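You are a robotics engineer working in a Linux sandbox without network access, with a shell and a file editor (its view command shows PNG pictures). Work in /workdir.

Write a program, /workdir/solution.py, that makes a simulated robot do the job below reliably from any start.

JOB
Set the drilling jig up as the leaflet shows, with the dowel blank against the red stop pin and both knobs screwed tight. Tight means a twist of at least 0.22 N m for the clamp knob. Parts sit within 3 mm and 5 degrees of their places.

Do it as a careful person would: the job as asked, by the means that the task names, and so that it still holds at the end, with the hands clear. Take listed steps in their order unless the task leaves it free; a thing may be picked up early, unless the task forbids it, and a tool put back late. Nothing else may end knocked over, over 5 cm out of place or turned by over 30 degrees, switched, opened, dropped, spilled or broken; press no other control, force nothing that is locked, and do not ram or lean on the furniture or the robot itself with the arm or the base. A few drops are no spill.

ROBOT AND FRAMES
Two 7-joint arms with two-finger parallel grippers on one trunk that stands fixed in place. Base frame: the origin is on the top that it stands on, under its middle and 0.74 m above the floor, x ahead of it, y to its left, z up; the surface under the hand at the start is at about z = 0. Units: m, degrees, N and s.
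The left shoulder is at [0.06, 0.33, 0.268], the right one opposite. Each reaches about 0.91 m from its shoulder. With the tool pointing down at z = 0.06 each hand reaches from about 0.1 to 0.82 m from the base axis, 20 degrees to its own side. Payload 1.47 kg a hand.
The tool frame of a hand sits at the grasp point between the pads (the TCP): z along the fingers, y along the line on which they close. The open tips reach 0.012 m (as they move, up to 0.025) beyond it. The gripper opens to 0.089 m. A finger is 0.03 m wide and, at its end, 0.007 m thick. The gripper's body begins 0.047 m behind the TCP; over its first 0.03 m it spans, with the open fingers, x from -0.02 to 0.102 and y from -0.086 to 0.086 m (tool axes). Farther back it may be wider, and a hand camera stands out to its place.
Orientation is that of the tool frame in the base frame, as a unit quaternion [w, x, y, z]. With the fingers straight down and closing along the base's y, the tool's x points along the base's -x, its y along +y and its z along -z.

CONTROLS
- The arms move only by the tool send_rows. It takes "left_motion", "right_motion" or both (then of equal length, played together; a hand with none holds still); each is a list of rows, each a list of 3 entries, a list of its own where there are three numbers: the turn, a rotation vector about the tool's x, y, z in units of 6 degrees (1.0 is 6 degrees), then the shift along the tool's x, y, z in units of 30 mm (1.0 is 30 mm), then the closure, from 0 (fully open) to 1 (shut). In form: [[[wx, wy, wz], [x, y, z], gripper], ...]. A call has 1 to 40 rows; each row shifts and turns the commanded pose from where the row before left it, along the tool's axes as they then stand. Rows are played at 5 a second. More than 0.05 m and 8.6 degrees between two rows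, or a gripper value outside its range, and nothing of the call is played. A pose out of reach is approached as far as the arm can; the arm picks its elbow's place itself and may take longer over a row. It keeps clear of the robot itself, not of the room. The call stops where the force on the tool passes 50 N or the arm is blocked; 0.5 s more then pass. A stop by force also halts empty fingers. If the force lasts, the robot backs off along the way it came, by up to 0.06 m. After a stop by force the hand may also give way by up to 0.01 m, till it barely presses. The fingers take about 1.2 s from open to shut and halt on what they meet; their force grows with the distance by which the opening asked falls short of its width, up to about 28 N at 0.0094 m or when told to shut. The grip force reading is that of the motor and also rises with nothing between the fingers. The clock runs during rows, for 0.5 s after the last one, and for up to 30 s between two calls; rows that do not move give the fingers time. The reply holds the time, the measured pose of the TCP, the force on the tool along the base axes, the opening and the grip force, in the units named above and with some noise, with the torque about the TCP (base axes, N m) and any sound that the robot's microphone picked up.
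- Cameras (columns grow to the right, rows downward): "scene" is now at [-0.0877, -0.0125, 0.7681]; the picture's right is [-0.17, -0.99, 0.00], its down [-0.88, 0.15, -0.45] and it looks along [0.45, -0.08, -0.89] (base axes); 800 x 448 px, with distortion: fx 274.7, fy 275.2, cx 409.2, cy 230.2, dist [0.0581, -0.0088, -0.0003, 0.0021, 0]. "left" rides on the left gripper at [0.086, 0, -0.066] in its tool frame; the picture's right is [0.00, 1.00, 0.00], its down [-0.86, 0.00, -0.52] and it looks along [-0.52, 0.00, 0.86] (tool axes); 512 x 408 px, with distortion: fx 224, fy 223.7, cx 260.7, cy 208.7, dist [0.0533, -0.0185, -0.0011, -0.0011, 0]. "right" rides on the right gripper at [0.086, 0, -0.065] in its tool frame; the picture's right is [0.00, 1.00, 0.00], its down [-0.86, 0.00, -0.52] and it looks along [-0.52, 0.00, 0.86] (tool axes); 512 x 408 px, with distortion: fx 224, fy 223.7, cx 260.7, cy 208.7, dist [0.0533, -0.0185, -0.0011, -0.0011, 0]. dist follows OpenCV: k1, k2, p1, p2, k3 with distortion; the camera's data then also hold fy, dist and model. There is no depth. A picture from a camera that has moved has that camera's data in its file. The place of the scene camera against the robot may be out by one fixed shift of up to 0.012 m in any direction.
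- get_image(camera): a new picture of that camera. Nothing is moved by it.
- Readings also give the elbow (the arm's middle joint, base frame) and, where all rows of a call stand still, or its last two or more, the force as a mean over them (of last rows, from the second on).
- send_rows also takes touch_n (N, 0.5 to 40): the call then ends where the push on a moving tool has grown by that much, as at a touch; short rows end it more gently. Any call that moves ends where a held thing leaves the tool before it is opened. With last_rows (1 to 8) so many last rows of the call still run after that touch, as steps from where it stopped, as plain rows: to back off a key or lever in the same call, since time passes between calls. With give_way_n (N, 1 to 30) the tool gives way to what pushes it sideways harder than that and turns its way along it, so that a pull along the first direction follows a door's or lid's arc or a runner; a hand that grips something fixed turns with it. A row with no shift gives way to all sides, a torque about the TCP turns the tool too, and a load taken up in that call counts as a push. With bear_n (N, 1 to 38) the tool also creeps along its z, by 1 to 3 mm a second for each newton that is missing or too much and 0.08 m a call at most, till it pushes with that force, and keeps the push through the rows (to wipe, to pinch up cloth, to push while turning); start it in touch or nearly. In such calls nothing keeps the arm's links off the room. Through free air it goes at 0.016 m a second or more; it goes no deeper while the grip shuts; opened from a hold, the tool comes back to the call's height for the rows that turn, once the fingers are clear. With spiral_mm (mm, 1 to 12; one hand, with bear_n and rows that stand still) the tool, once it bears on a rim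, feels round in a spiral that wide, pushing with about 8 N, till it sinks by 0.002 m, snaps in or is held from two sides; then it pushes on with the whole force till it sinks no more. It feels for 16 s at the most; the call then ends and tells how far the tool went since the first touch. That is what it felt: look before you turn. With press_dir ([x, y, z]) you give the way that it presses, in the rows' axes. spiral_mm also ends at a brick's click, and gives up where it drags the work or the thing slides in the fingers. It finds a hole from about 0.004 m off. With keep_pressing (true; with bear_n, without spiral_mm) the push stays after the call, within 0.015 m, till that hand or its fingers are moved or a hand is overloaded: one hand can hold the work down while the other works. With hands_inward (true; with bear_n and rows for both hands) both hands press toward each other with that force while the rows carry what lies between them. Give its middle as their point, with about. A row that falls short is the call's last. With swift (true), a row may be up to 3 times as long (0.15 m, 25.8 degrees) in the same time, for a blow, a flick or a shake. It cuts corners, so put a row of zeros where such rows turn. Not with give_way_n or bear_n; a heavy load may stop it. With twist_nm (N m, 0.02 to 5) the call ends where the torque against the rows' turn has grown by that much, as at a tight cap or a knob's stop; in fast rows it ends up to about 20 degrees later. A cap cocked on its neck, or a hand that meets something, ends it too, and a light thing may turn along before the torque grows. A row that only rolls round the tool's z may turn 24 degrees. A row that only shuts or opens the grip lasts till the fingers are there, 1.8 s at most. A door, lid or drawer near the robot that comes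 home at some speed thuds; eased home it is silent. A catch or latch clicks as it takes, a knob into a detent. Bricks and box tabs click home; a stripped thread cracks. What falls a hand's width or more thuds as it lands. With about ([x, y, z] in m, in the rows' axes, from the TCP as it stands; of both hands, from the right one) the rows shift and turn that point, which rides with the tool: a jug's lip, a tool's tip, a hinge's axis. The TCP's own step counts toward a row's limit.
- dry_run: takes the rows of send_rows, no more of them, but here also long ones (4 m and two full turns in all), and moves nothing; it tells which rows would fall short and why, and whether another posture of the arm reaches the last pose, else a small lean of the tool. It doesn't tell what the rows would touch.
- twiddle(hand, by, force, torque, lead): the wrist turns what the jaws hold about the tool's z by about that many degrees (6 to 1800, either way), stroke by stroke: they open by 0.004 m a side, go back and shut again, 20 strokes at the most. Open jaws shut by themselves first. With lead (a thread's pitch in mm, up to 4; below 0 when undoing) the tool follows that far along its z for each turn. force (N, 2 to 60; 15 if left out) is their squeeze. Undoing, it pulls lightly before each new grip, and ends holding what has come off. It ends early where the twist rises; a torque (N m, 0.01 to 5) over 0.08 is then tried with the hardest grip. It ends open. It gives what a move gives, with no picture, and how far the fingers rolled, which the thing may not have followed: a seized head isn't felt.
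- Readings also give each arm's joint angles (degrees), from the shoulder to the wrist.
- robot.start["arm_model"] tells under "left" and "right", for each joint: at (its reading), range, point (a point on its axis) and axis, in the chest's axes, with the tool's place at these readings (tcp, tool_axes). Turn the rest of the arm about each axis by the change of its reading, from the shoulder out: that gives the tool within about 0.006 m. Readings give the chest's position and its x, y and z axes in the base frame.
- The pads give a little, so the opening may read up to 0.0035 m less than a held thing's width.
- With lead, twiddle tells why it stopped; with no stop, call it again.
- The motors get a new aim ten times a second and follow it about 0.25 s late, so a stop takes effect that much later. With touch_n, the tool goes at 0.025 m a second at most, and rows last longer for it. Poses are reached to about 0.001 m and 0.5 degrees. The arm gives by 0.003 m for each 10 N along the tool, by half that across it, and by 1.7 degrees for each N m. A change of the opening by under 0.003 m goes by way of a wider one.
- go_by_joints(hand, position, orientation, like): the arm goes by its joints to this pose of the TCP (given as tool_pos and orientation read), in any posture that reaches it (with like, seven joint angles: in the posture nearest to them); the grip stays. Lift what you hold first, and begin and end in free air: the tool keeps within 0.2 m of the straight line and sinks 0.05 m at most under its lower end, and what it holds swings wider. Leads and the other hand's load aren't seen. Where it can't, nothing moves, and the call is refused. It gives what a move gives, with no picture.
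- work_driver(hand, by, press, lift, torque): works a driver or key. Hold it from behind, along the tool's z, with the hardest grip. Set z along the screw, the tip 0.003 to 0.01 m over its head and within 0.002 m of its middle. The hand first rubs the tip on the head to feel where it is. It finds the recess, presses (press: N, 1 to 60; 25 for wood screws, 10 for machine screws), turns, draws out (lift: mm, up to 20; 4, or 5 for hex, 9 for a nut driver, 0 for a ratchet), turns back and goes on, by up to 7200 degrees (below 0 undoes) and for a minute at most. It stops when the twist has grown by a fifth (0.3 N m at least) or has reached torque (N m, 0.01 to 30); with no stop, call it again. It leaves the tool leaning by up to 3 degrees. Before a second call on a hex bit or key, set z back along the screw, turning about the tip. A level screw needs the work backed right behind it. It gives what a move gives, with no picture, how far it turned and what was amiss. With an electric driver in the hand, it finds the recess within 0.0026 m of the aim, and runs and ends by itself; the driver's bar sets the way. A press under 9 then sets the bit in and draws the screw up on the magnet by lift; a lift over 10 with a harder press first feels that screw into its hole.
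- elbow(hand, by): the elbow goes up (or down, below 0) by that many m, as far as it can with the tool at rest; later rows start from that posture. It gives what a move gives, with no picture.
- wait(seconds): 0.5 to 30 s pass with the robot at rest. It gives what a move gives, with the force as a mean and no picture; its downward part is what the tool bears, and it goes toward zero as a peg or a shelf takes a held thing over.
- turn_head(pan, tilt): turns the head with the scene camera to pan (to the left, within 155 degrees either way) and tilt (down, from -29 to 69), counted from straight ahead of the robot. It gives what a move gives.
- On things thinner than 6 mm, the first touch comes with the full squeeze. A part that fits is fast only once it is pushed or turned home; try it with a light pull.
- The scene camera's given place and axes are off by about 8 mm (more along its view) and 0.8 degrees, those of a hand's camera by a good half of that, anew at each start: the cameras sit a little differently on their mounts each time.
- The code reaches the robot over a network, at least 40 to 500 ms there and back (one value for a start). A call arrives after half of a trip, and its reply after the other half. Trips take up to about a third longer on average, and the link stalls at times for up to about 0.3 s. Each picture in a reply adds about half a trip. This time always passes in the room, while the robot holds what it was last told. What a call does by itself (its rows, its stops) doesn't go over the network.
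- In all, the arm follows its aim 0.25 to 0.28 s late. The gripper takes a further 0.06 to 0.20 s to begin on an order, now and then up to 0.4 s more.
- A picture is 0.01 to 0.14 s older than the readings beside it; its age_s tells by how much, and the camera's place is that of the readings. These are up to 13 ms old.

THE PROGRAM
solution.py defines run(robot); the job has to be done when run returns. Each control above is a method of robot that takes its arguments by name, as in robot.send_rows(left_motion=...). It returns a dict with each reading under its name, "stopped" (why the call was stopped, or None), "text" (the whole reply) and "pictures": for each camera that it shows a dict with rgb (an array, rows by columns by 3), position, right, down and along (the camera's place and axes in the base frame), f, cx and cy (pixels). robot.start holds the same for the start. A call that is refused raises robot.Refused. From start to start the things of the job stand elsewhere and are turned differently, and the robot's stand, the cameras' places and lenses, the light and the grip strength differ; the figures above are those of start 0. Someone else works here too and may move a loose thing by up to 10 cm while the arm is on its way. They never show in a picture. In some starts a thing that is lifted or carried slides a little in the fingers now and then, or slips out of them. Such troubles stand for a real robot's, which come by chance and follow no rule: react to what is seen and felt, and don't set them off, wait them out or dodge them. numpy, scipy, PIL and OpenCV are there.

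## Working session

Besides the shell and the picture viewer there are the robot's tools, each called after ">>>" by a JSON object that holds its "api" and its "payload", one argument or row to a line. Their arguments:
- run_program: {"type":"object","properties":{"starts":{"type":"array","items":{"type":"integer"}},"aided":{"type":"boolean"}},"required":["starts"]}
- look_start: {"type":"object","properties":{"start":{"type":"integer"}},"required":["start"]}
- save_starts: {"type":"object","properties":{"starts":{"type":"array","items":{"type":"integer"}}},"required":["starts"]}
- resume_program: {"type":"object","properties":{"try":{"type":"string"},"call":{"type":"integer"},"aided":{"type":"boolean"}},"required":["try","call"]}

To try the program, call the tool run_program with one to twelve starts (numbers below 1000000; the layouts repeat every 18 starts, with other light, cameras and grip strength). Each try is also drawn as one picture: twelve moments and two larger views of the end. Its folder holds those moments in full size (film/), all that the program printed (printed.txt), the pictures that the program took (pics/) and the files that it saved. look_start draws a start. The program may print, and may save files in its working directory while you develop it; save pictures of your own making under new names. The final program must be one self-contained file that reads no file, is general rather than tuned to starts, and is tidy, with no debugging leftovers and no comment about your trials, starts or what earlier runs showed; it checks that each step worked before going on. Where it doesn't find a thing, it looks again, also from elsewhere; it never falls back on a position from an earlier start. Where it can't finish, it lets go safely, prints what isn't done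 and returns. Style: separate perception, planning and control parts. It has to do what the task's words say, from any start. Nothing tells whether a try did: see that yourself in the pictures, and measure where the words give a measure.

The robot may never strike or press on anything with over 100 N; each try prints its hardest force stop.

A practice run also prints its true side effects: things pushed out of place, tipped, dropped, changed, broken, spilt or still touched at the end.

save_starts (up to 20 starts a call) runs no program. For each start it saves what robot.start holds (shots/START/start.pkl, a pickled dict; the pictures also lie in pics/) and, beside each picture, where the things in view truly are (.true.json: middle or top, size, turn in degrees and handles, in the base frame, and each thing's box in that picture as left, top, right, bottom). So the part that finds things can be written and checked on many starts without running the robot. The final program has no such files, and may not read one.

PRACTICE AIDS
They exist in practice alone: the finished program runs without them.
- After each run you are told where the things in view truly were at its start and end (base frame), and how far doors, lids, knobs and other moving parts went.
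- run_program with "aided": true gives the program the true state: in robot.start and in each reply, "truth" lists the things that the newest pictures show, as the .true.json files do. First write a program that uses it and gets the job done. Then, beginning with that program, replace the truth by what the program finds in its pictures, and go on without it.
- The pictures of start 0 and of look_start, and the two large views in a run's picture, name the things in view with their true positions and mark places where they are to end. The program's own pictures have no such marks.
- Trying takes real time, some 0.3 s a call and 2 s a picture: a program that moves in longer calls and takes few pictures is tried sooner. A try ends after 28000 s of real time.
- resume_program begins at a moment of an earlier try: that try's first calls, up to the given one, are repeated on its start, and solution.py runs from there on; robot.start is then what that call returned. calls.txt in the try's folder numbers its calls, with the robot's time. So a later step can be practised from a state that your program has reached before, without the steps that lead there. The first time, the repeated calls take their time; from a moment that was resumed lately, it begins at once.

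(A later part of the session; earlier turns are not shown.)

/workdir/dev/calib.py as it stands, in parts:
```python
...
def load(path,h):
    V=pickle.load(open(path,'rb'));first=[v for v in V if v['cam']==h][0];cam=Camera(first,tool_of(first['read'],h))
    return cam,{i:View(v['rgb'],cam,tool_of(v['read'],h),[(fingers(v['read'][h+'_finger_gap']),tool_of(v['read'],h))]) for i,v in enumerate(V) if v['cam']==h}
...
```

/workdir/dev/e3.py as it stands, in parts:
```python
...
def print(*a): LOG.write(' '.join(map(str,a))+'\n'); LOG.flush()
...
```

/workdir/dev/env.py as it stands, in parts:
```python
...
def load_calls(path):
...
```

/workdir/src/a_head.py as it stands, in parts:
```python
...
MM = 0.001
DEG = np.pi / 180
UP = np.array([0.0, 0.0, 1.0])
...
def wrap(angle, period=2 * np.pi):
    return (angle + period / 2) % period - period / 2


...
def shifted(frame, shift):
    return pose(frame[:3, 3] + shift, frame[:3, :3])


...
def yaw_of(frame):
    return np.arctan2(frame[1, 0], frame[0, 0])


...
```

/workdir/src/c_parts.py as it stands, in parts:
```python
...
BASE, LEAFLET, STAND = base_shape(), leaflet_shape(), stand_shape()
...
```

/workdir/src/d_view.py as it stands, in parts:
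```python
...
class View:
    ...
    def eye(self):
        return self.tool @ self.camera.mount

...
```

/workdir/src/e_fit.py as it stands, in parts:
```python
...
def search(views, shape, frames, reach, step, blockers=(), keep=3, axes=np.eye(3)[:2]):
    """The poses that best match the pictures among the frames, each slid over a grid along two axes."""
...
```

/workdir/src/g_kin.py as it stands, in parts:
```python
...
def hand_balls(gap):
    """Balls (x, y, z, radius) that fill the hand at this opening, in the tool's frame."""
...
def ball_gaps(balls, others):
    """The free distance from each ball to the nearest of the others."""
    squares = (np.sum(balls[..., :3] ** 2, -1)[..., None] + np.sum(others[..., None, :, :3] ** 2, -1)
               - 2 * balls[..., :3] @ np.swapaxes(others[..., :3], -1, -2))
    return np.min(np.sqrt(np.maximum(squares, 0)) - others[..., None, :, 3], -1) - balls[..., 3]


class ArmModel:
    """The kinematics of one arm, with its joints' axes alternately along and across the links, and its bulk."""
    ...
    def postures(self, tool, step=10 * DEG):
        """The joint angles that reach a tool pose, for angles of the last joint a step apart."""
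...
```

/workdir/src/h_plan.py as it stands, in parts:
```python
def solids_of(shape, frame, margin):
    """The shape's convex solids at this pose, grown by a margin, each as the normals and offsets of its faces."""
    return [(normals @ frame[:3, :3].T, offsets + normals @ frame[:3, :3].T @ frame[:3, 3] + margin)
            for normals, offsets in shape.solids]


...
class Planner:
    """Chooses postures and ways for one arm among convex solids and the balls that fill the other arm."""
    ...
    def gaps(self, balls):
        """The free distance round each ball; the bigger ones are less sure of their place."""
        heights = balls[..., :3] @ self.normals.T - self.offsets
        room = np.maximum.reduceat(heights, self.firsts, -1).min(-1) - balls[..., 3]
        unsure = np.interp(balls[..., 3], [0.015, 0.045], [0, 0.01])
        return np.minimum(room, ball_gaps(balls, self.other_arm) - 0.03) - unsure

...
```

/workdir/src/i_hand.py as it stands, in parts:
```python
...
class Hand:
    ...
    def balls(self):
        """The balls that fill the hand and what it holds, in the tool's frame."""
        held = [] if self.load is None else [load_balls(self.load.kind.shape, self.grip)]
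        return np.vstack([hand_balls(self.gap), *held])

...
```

```bash
cd /workdir && grep -m2 DRY runs/008_start7/log.txt; grep -e none -e "no free" -e REFUSED runs/008_start7/log.txt; cat > tmp/t4.py <<'EOF'
exec(open('dev/env.py').read())
import re
s=load_calls('runs/008_start7')[0][2]
A={h:ArmModel(s['arm_model'][h],np.array(s['chest position'])) for h in('left','right')}
D=pickle.load(open('runs/008_start7/dry.pkl','rb'))
print({k:v for k,v in D[0][-1].items() if k!='text'})
for side,aim,J,Jo,gap,z,d,r in D:
    m=re.search(r'row (\d+): ([^;)]*)(; short by ([\d.]+))?',r['text'])
    if not m: print(side,'free');continue
    n=int(m[1]);short=float(m[4] or 0);a=A[side];j=J;T0=shifted(aim,(z-0.16)*UP)
    T=shifted(T0,-(0.004*(n-1)-short)*d) if n>1 else shifted(T0,short*UP)
    for u in np.linspace(0,1,8)[1:]:
        P=a.postures(shifted(aim,u*(T[:3,3]-aim[:3,3])),1*DEG)
        if len(P): j=P[np.linalg.norm(P-j,axis=1).argmin()]
    B=a.balls(j,hand_balls(gap));o=A['left' if side=='right' else 'right'];Bo=o.balls(Jo,hand_balls(0.089))
    def mn(X,Y,off=0):
        g=ball_gaps(X,Y);i=g.argmin();k=ball_gaps(Y,X[i:i+1]).argmin();return '%3d(%d,%d)'%(g[i]/MM,i+off,k)
    st=Planner(a,solids_of(STAND,np.eye(4),0)[2:],np.array([[9,9,9,0.]])).gaps(B[14:])
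    print(side[0],'yaw%4d g%d z%3d n%2d r%d'%(wrap(yaw_of(aim)-np.arctan2(d[1],d[0]))/DEG,gap/MM,z/MM,n,np.linalg.norm(T[:2,3]-((0.06,-0.33) if d[1] else (0,0)))/MM),m[2][-18:],np.round(j/DEG).astype(int),*(('col',mn(B[14:],a.column,14),'up',mn(B[14:],B[:6],14)) if side=='right' else ('col',mn(B[6:],o.column,6),'arm',mn(B[6:],Bo,6)) if d[1] else ('stand',round(st.min()/MM),st.argmin()+14)))
EOF
python3 tmp/t4.py | sed 's/  */ /g'
```

```text
DRY right (0.06, -0.33) 40 0 0 0.089 0.025 right hand would fall short: row 8, 9, 10, 11, 12, 13, 14, 15, 16, 17, 18, 19, 20, 21, 22, 23, 24, 25, 26, 27, 28, 29, 30, 31, 32, 33, 34, 35, 36, 37, 38, 39, 40 (row 8: the arm would meet the robot's body; short by 0.004 m and 0.0 degrees; no clear posture reaches the last pose from here)
DRY right (0.06, -0.33) 40 0 0 0.089 0.1 right hand would fall short: row 18, 19, 20, 21, 22, 23, 24, 25, 26, 27, 28, 29, 30, 31, 32, 33, 34, 35, 36, 37, 38, 39, 40 (row 18: joint 2, 4 at its end (1 is at the shoulder); short by 0.006 m and 0.0 degrees; no clear posture reaches the last pose from here)
none left 180 0
{'stopped': None, 'right hand would fall short': "row 8, 9, 10, 11, 12, 13, 14, 15, 16, 17, 18, 19, 20, 21, 22, 23, 24, 25, 26, 27, 28, 29, 30, 31, 32, 33, 34, 35, 36, 37, 38, 39, 40 (row 8: the arm would meet the robot's body; short by 0.004 m and 0.0 degrees; no clear posture reaches the last pose from here)", 'truth': [{'name': 'grooved backer', 'centre': [0.43, 0.168, 0.015], 'size': [0.084, 0.05, 0.029], 'yaw': 72.0, 'tilt': 0, 'foot_top_z': [0.0, 0.029]}, {'name': 'tail cradle', 'centre': [0.308, -0.311, 0.015], 'size': [0.03, 0.05, 0.029], 'yaw': -64.0, 'tilt': 0, 'foot_top_z': [0.0, 0.029]}, {'name': 'stop pin', 'centre': [0.441, -0.401, 0.033], 'size': [0.012, 0.012, 0.058], 'yaw':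 -77.0, 'tilt': 0, 'foot_top_z': [0.004, 0.062]}, {'name': 'dowel blank', 'centre': [0.45, -0.153, 0.028], 'size': [0.254, 0.032, 0.032], 'yaw': -88.0, 'tilt': 0, 'foot_top_z': [0.012, 0.044]}, {'name': 'guide bridge', 'centre': [0.239, 0.151, 0.011], 'size': [0.08, 0.138, 0.022], 'yaw': -157.0, 'tilt': 0, 'foot_top_z': [0.0, 0.022]}, {'name': 'drill bushing', 'centre': [0.566, -0.428, 0.016], 'size': [0.028, 0.028, 0.031], 'yaw': -91.0, 'tilt': 0, 'foot_top_z': [0.0, 0.031]}, {'name': 'thick washer', 'centre': [0.207, -0.31, 0.004], 'size': [0.026, 0.026, 0.008], 'yaw': 98.0, 'tilt': 0, 'foot_top_z': [0.0, 0.008]}, {'name': 'drill bushing', 'centre': [0.154, -0.43, 0.016], 'size': [0.028, 0.028, 0.031], 'yaw': -122.0, 'tilt': 0, 'foot_top_z': [0.0, 0.031]}, {'name': 'thick washer', 'centre': [0.184, -0.242, 0.004], 'size': [0.026, 0.026, 0.008], 'yaw': -53.0, 'tilt': 0, 'foot_top_z': [0.0, 0.008]}, {'name': 'clamp knob', 'centre': [0.214, -0.422, 0.009], 'size': [0.034, 0.034, 0.018], 'yaw': -16.0, 'tilt': 0, 'foot_top_z': [0.0, 0.018]}, {'name': 'clamp knob', 'centre': [0.318, -0.4, 0.009], 'size': [0.034, 0.034, 0.018], 'yaw': -152.0, 'tilt': 0, 'foot_top_z': [0.0, 0.018]}, {'name': 'single dowel rest', 'centre': [0.45, -0.153, 0.009], 'size': [0.174, 0.046, 0.017], 'yaw': -88.0, 'tilt': 0, 'foot_top_z': [0.0, 0.017]}, {'name': 'crank gear', 'centre': [0.276, 0.353, 0.032], 'size': [0.078, 0.071, 0.064], 'yaw': 170.0, 'tilt': 0, 'foot_top_z': [0.0, 0.064]}, {'name': 'pin stand', 'centre': [0.441, -0.401, 0.008], 'size': [0.04, 0.04, 0.016], 'yaw': -77.0, 'tilt': 0, 'foot_top_z': [0.0, 0.016]}, {'name': 'thumb nut', 'centre': [0.3, 0.271, 0.009], 'size': [0.029, 0.029, 0.018], 'yaw': -90.0, 'tilt': 0, 'foot_top_z': [0.0, 0.018]}, {'name': 'small gear', 'centre': [0.37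, 0.295, 0.02], 'size': [0.039, 0.039, 0.04], 'yaw': -70.0, 'tilt': 0, 'foot_top_z': [0.0, 0.04]}], 'pictures': {}}
r yaw 0 g89 z 25 n 8 r176 t the robot's body [ -44 26 102 165 127 -32 -112] col 58(60,3) up 2(65,1)
r yaw 0 g89 z100 n18 r132 is at the shoulder [ 92 -34 -34 166 154 -46 -139] col 14(60,5) up 30(60,0)
r yaw 0 g40 z 25 n 8 r176 t the robot's body [ -44 26 102 165 127 -32 -112] col 58(60,3) up 2(65,1)
r yaw 0 g40 z100 n18 r132 is at the shoulder [ 92 -34 -34 166 154 -46 -139] col 14(60,5) up 30(60,0)
r yaw 0 g88 z 25 n 8 r179 t the robot's body [ -56 -21 80 163 -134 -29 121] col 61(60,3) up 5(65,1)
r yaw 0 g88 z100 n21 r123 t the robot's body [ -26 -44 41 170 -145 -52 122] col 5(60,5) up -32(63,1)
r yaw 0 g40 z 25 n 8 r179 t the robot's body [ -56 -21 80 163 -134 -29 121] col 61(60,3) up 5(65,1)
r yaw 0 g40 z100 n21 r123 t the robot's body [ -26 -44 41 170 -145 -52 122] col 5(60,5) up -32(63,1)
r yaw 45 g88 z 25 n 8 r176 t the robot's body [ -44 26 102 165 127 -32 -157] col 67(42,0) up 2(65,1)
r yaw 45 g88 z100 n18 r132 is at the shoulder [ 101 -38 -39 167 149 -49 -175] col 29(52,4) up 37(56,0)
r yaw 45 g40 z 25 n 8 r176 t the robot's body [ -44 26 102 165 127 -32 -157] col 74(56,4) up 2(65,1)
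r yaw 45 g40 z100 n18 r132 is at the shoulder [ 101 -38 -39 167 149 -49 -175] col 31(56,5) up 37(56,0)
r yaw 45 g88 z 25 n 8 r176 t the robot's body [ -53 -15 80 162 -143 -26 87] col 67(42,0) up 1(65,1)
r yaw 45 g88 z100 n22 r120 t the robot's body [ -20 -41 37 169 -149 -50 83] col 19(56,5) up -42(57,1)
r yaw 45 g39 z 25 n 8 r176 t the robot's body [ -53 -15 80 162 -143 -26 87] col 74(56,4) up 1(65,1)
r yaw 45 g39 z100 n22 r120 t the robot's body [ -20 -41 37 169 -149 -50 83] col 19(56,5) up -42(57,1)
r yaw 90 g88 z 25 n 8 r176 t the robot's body [ -62 -57 83 170 -103 -59 0] col 35(52,2) up -29(15,1)
r yaw 90 g88 z100 n14 r153 t the robot's body [ -1 -99 55 181 55 98 -132] col 12(52,4) up -14(14,2)
r yaw 90 g40 z 25 n 8 r176 t the robot's body [ -62 -57 83 170 -103 -59 0] col 51(16,5) up -29(15,1)
r yaw 90 g40 z100 n17 r139 t the robot's body [ 140 -82 -59 174 121 -85 -175] col 16(52,4) up 31(57,0)
r yaw 90 g88 z 25 n 8 r176 t the robot's body [ -53 -13 81 161 -149 -24 49] col 35(52,2) up 1(65,1)
r yaw 90 g88 z100 n14 r153 t the robot's body [ -23 -33 44 163 -148 -47 43] col 13(52,4) up -13(57,1)
r yaw 90 g40 z 25 n 8 r176 t the robot's body [ -53 -13 81 161 -149 -24 49] col 52(52,2) up 1(65,1)
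r yaw 90 g40 z100 n17 r140 t the robot's body [ -20 -35 40 165 -150 -47 43] col 17(52,4) up -18(57,1)
r yaw 135 g88 z 25 n 8 r176 t the robot's body [ 124 26 -102 165 -127 -32 -23] col 55(61,2) up 76(15,0)
r yaw 135 g88 z100 n18 r132 is at the shoulder [ -12 -34 34 166 -154 -46 4] col 19(61,4) up -8(63,1)
r yaw 135 g39 z 25 n 8 r176 t the robot's body [ 124 26 -102 165 -127 -32 -23] col 55(61,2) up 76(15,0)
r yaw 135 g39 z100 n18 r132 is at the shoulder [ -12 -34 34 166 -154 -46 4] col 19(61,4) up -8(63,1)
r yaw 134 g88 z 25 n20 r130 t the robot's body [103 -15 -48 170 151 -23 88] col 19(61,2) up 33(65,0)
r yaw 134 g88 z100 n21 r125 t the robot's body [ 93 -36 -34 168 153 -47 89] col 15(61,4) up 30(56,0)
r yaw 134 g40 z 25 n20 r130 t the robot's body [103 -15 -48 170 151 -23 88] col 19(61,2) up 33(65,0)
r yaw 134 g40 z100 n23 r119 t the robot's body [ 92 -37 -32 169 154 -47 89] col 11(61,4) up 24(56,0)
r yaw-179 g88 z 25 n 1 r200 t the robot's body [ 1 -58 59 178 58 59 143] col 34(61,3) up -7(14,2)
r yaw-179 g88 z100 n 8 r179 t the robot's body [ 4 -76 48 178 48 77 145] col 13(61,4) up 1(14,2)
r yaw-179 g40 z 25 n 1 r200 t the robot's body [ 1 -58 59 178 58 59 143] col 34(61,3) up -7(14,2)
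r yaw-179 g40 z100 n 8 r179 t the robot's body [ 4 -76 48 178 48 77 145] col 13(61,4) up 1(14,2)
r yaw 179 g88 z 25 n 8 r177 t the robot's body [134 -12 -82 160 150 -24 40] col 12(61,2) up 80(65,0)
r yaw 179 g88 z100 n10 r168 t the robot's body [107 -32 -49 160 147 -46 47] col 2(61,4) up 43(61,0)
r yaw 179 g39 z 25 n 8 r177 t the robot's body [134 -12 -82 160 150 -24 40] col 12(61,2) up 80(65,0)
r yaw 179 g39 z100 n10 r168 t the robot's body [107 -32 -49 160 147 -46 47] col 2(61,4) up 43(61,0)
r yaw -89 g88 z 25 n 8 r176 t the robot's body [-44 26 102 165 127 -32 -22] col 35(32,2) up 2(65,1)
r yaw -89 g88 z100 n14 r153 t the robot's body [ -1 -99 55 181 55 98 48] col 13(32,4) up -14(14,2)
r yaw -89 g40 z 25 n 8 r176 t the robot's body [-44 26 102 165 127 -32 -22] col 52(32,2) up 2(65,1)
r yaw -89 g40 z100 n17 r139 t the robot's body [ 99 -35 -39 165 150 -47 -44] col 16(32,4) up 31(37,0)
r yaw -89 g88 z 25 n 8 r176 t the robot's body [ -53 -11 82 160 -152 -24 -127] col 35(32,2) up 1(65,1)
r yaw -89 g88 z100 n14 r153 t the robot's body [ -20 -32 43 163 -150 -46 -134] col 12(32,4) up -9(37,1)
r yaw -89 g40 z 25 n 8 r176 t the robot's body [ -53 -11 82 160 -152 -24 -127] col 52(32,2) up 1(65,1)
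r yaw -89 g40 z100 n18 r139 t the robot's body [ -17 -34 38 165 -152 -46 -134] col 16(32,4) up -15(37,1)
l yaw 0 g88 z 25 n18 r176 meet the other arm [ 76 30 2 113 -1 37 129] col 59(60,3) arm 2(65,1)
l yaw 0 g88 z100 n18 r177 meet the other arm [ 75 21 3 111 -1 47 129] col 60(60,5) arm 4(60,1)
l yaw 0 g39 z 25 n18 r176 meet the other arm [ 76 30 2 113 -1 37 129] col 59(60,3) arm 2(65,1)
l yaw 0 g39 z100 n18 r177 meet the other arm [ 75 21 3 111 -1 47 129] col 60(60,5) arm 4(60,1)
l yaw 44 g89 z 25 n18 r177 meet the other arm [117 39 -43 111 38 45 148] col 69(42,0) arm 3(65,1)
l yaw 44 g89 z100 n18 r177 meet the other arm [125 33 -53 110 33 54 151] col 70(52,4) arm 6(56,1)
l yaw 44 g40 z 25 n18 r177 meet the other arm [117 39 -43 111 38 45 148] col 76(56,4) arm 3(65,1)
l yaw 44 g40 z100 n18 r177 meet the other arm [125 33 -53 110 33 54 151] col 76(56,5) arm 6(56,1)
l yaw 90 g88 z 25 n18 r176 meet the other arm [ 58 32 21 112 -18 39 -130] col 35(52,2) arm 1(65,1)
l yaw 90 g88 z100 n18 r179 meet the other arm [ 48 25 33 111 -18 49 -130] col 38(52,4) arm -6(57,1)
l yaw 90 g39 z 25 n18 r176 meet the other arm [ 58 32 21 112 -18 39 -130] col 52(52,2) arm 1(65,1)
l yaw 90 g39 z100 n18 r179 meet the other arm [ 48 25 33 111 -18 49 -130] col 56(52,4) arm -6(57,1)
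l yaw 134 g88 z 25 n18 r175 meet the other arm [ 78 30 0 113 0 38 -97] col 55(61,2) arm 1(65,1)
l yaw 134 g88 z100 n18 r177 meet the other arm [ 78 21 0 111 0 47 -97] col 56(61,4) arm 6(56,1)
l yaw 134 g40 z 25 n18 r175 meet the other arm [ 78 30 0 113 0 38 -97] col 55(61,2) arm 1(65,1)
l yaw 134 g40 z100 n18 r177 meet the other arm [ 78 21 0 111 0 47 -97] col 56(61,4) arm 6(56,1)
l yaw -90 g88 z 25 n18 r176 meet the other arm [ 78 30 0 113 0 37 38] col 36(32,2) arm 2(65,1)
l yaw -90 g88 z100 n14 r191 meet the other arm [ 76 20 0 113 0 47 36] col 52(32,4) arm 6(37,1)
l yaw -90 g39 z 25 n18 r176 meet the other arm [ 78 30 0 113 0 37 38] col 53(32,2) arm 2(65,1)
l yaw -90 g39 z100 n14 r191 meet the other arm [ 76 20 0 113 0 47 36] col 69(32,4) arm 6(37,1)
l yaw 0 g88 z 25 n39 r72 t the robot's body [ 88 0 0 158 0 22 88] stand -37 58
left free
l yaw 0 g40 z 25 n39 r72 t the robot's body [ 88 0 0 158 0 22 88] stand -37 58
left free
l yaw 45 g88 z 25 n34 r92 t the robot's body [ 84 1 0 157 0 22 129] stand -32 55
l yaw 45 g88 z100 n40 r67 t the robot's body [ 67 -15 23 155 9 39 127] stand -10 38
l yaw 45 g39 z 25 n36 r85 t the robot's body [ 85 1 0 158 0 22 130] stand -32 55
left free
l yaw 89 g88 z 25 n27 r119 t the robot's body [ 20 2 59 157 -6 22 174] stand -41 53
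l yaw 89 g88 z100 n35 r87 t the robot's body [ 31 -24 57 154 29 44 153] stand -29 40
l yaw 89 g39 z 25 n31 r103 t the robot's body [ 31 1 51 157 -3 22 174] stand -45 52
l yaw 89 g39 z100 n38 r75 t the robot's body [ 33 -24 56 154 29 44 155] stand -33 45
l yaw 135 g88 z 25 n34 r92 t the robot's body [ 124 1 -39 157 1 22 -142] stand -32 55
l yaw 135 g88 z100 n40 r68 t the robot's body [ 128 -18 -41 155 -19 41 -122] stand -10 41
l yaw 135 g40 z 25 n36 r85 t the robot's body [ 129 1 -43 158 1 22 -140] stand -32 55
left free
l yaw-180 g88 z 25 n25 r129 t the robot's body [ 59 2 19 156 -1 22 -101] stand -35 61
l yaw-180 g88 z100 n31 r105 t the robot's body [ 79 -14 4 155 1 39 -99] stand -8 61
l yaw-180 g39 z 25 n25 r129 t the robot's body [ 59 2 19 156 -1 22 -101] stand -35 61
l yaw-180 g39 z100 n31 r105 t the robot's body [ 79 -14 4 155 1 39 -99] stand -8 61
l yaw -90 g88 z 25 n27 r119 t the robot's body [ 56 1 23 157 -1 22 -9] stand -41 33
l yaw -90 g88 z100 n35 r87 t the robot's body [ 66 -15 20 155 8 39 -11] stand -29 19
l yaw -90 g40 z 25 n31 r103 t the robot's body [ 82 1 0 157 0 22 -8] stand -45 32
l yaw -90 g40 z100 n38 r75 t the robot's body [ 65 -15 23 155 9 39 -10] stand -33 25
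```

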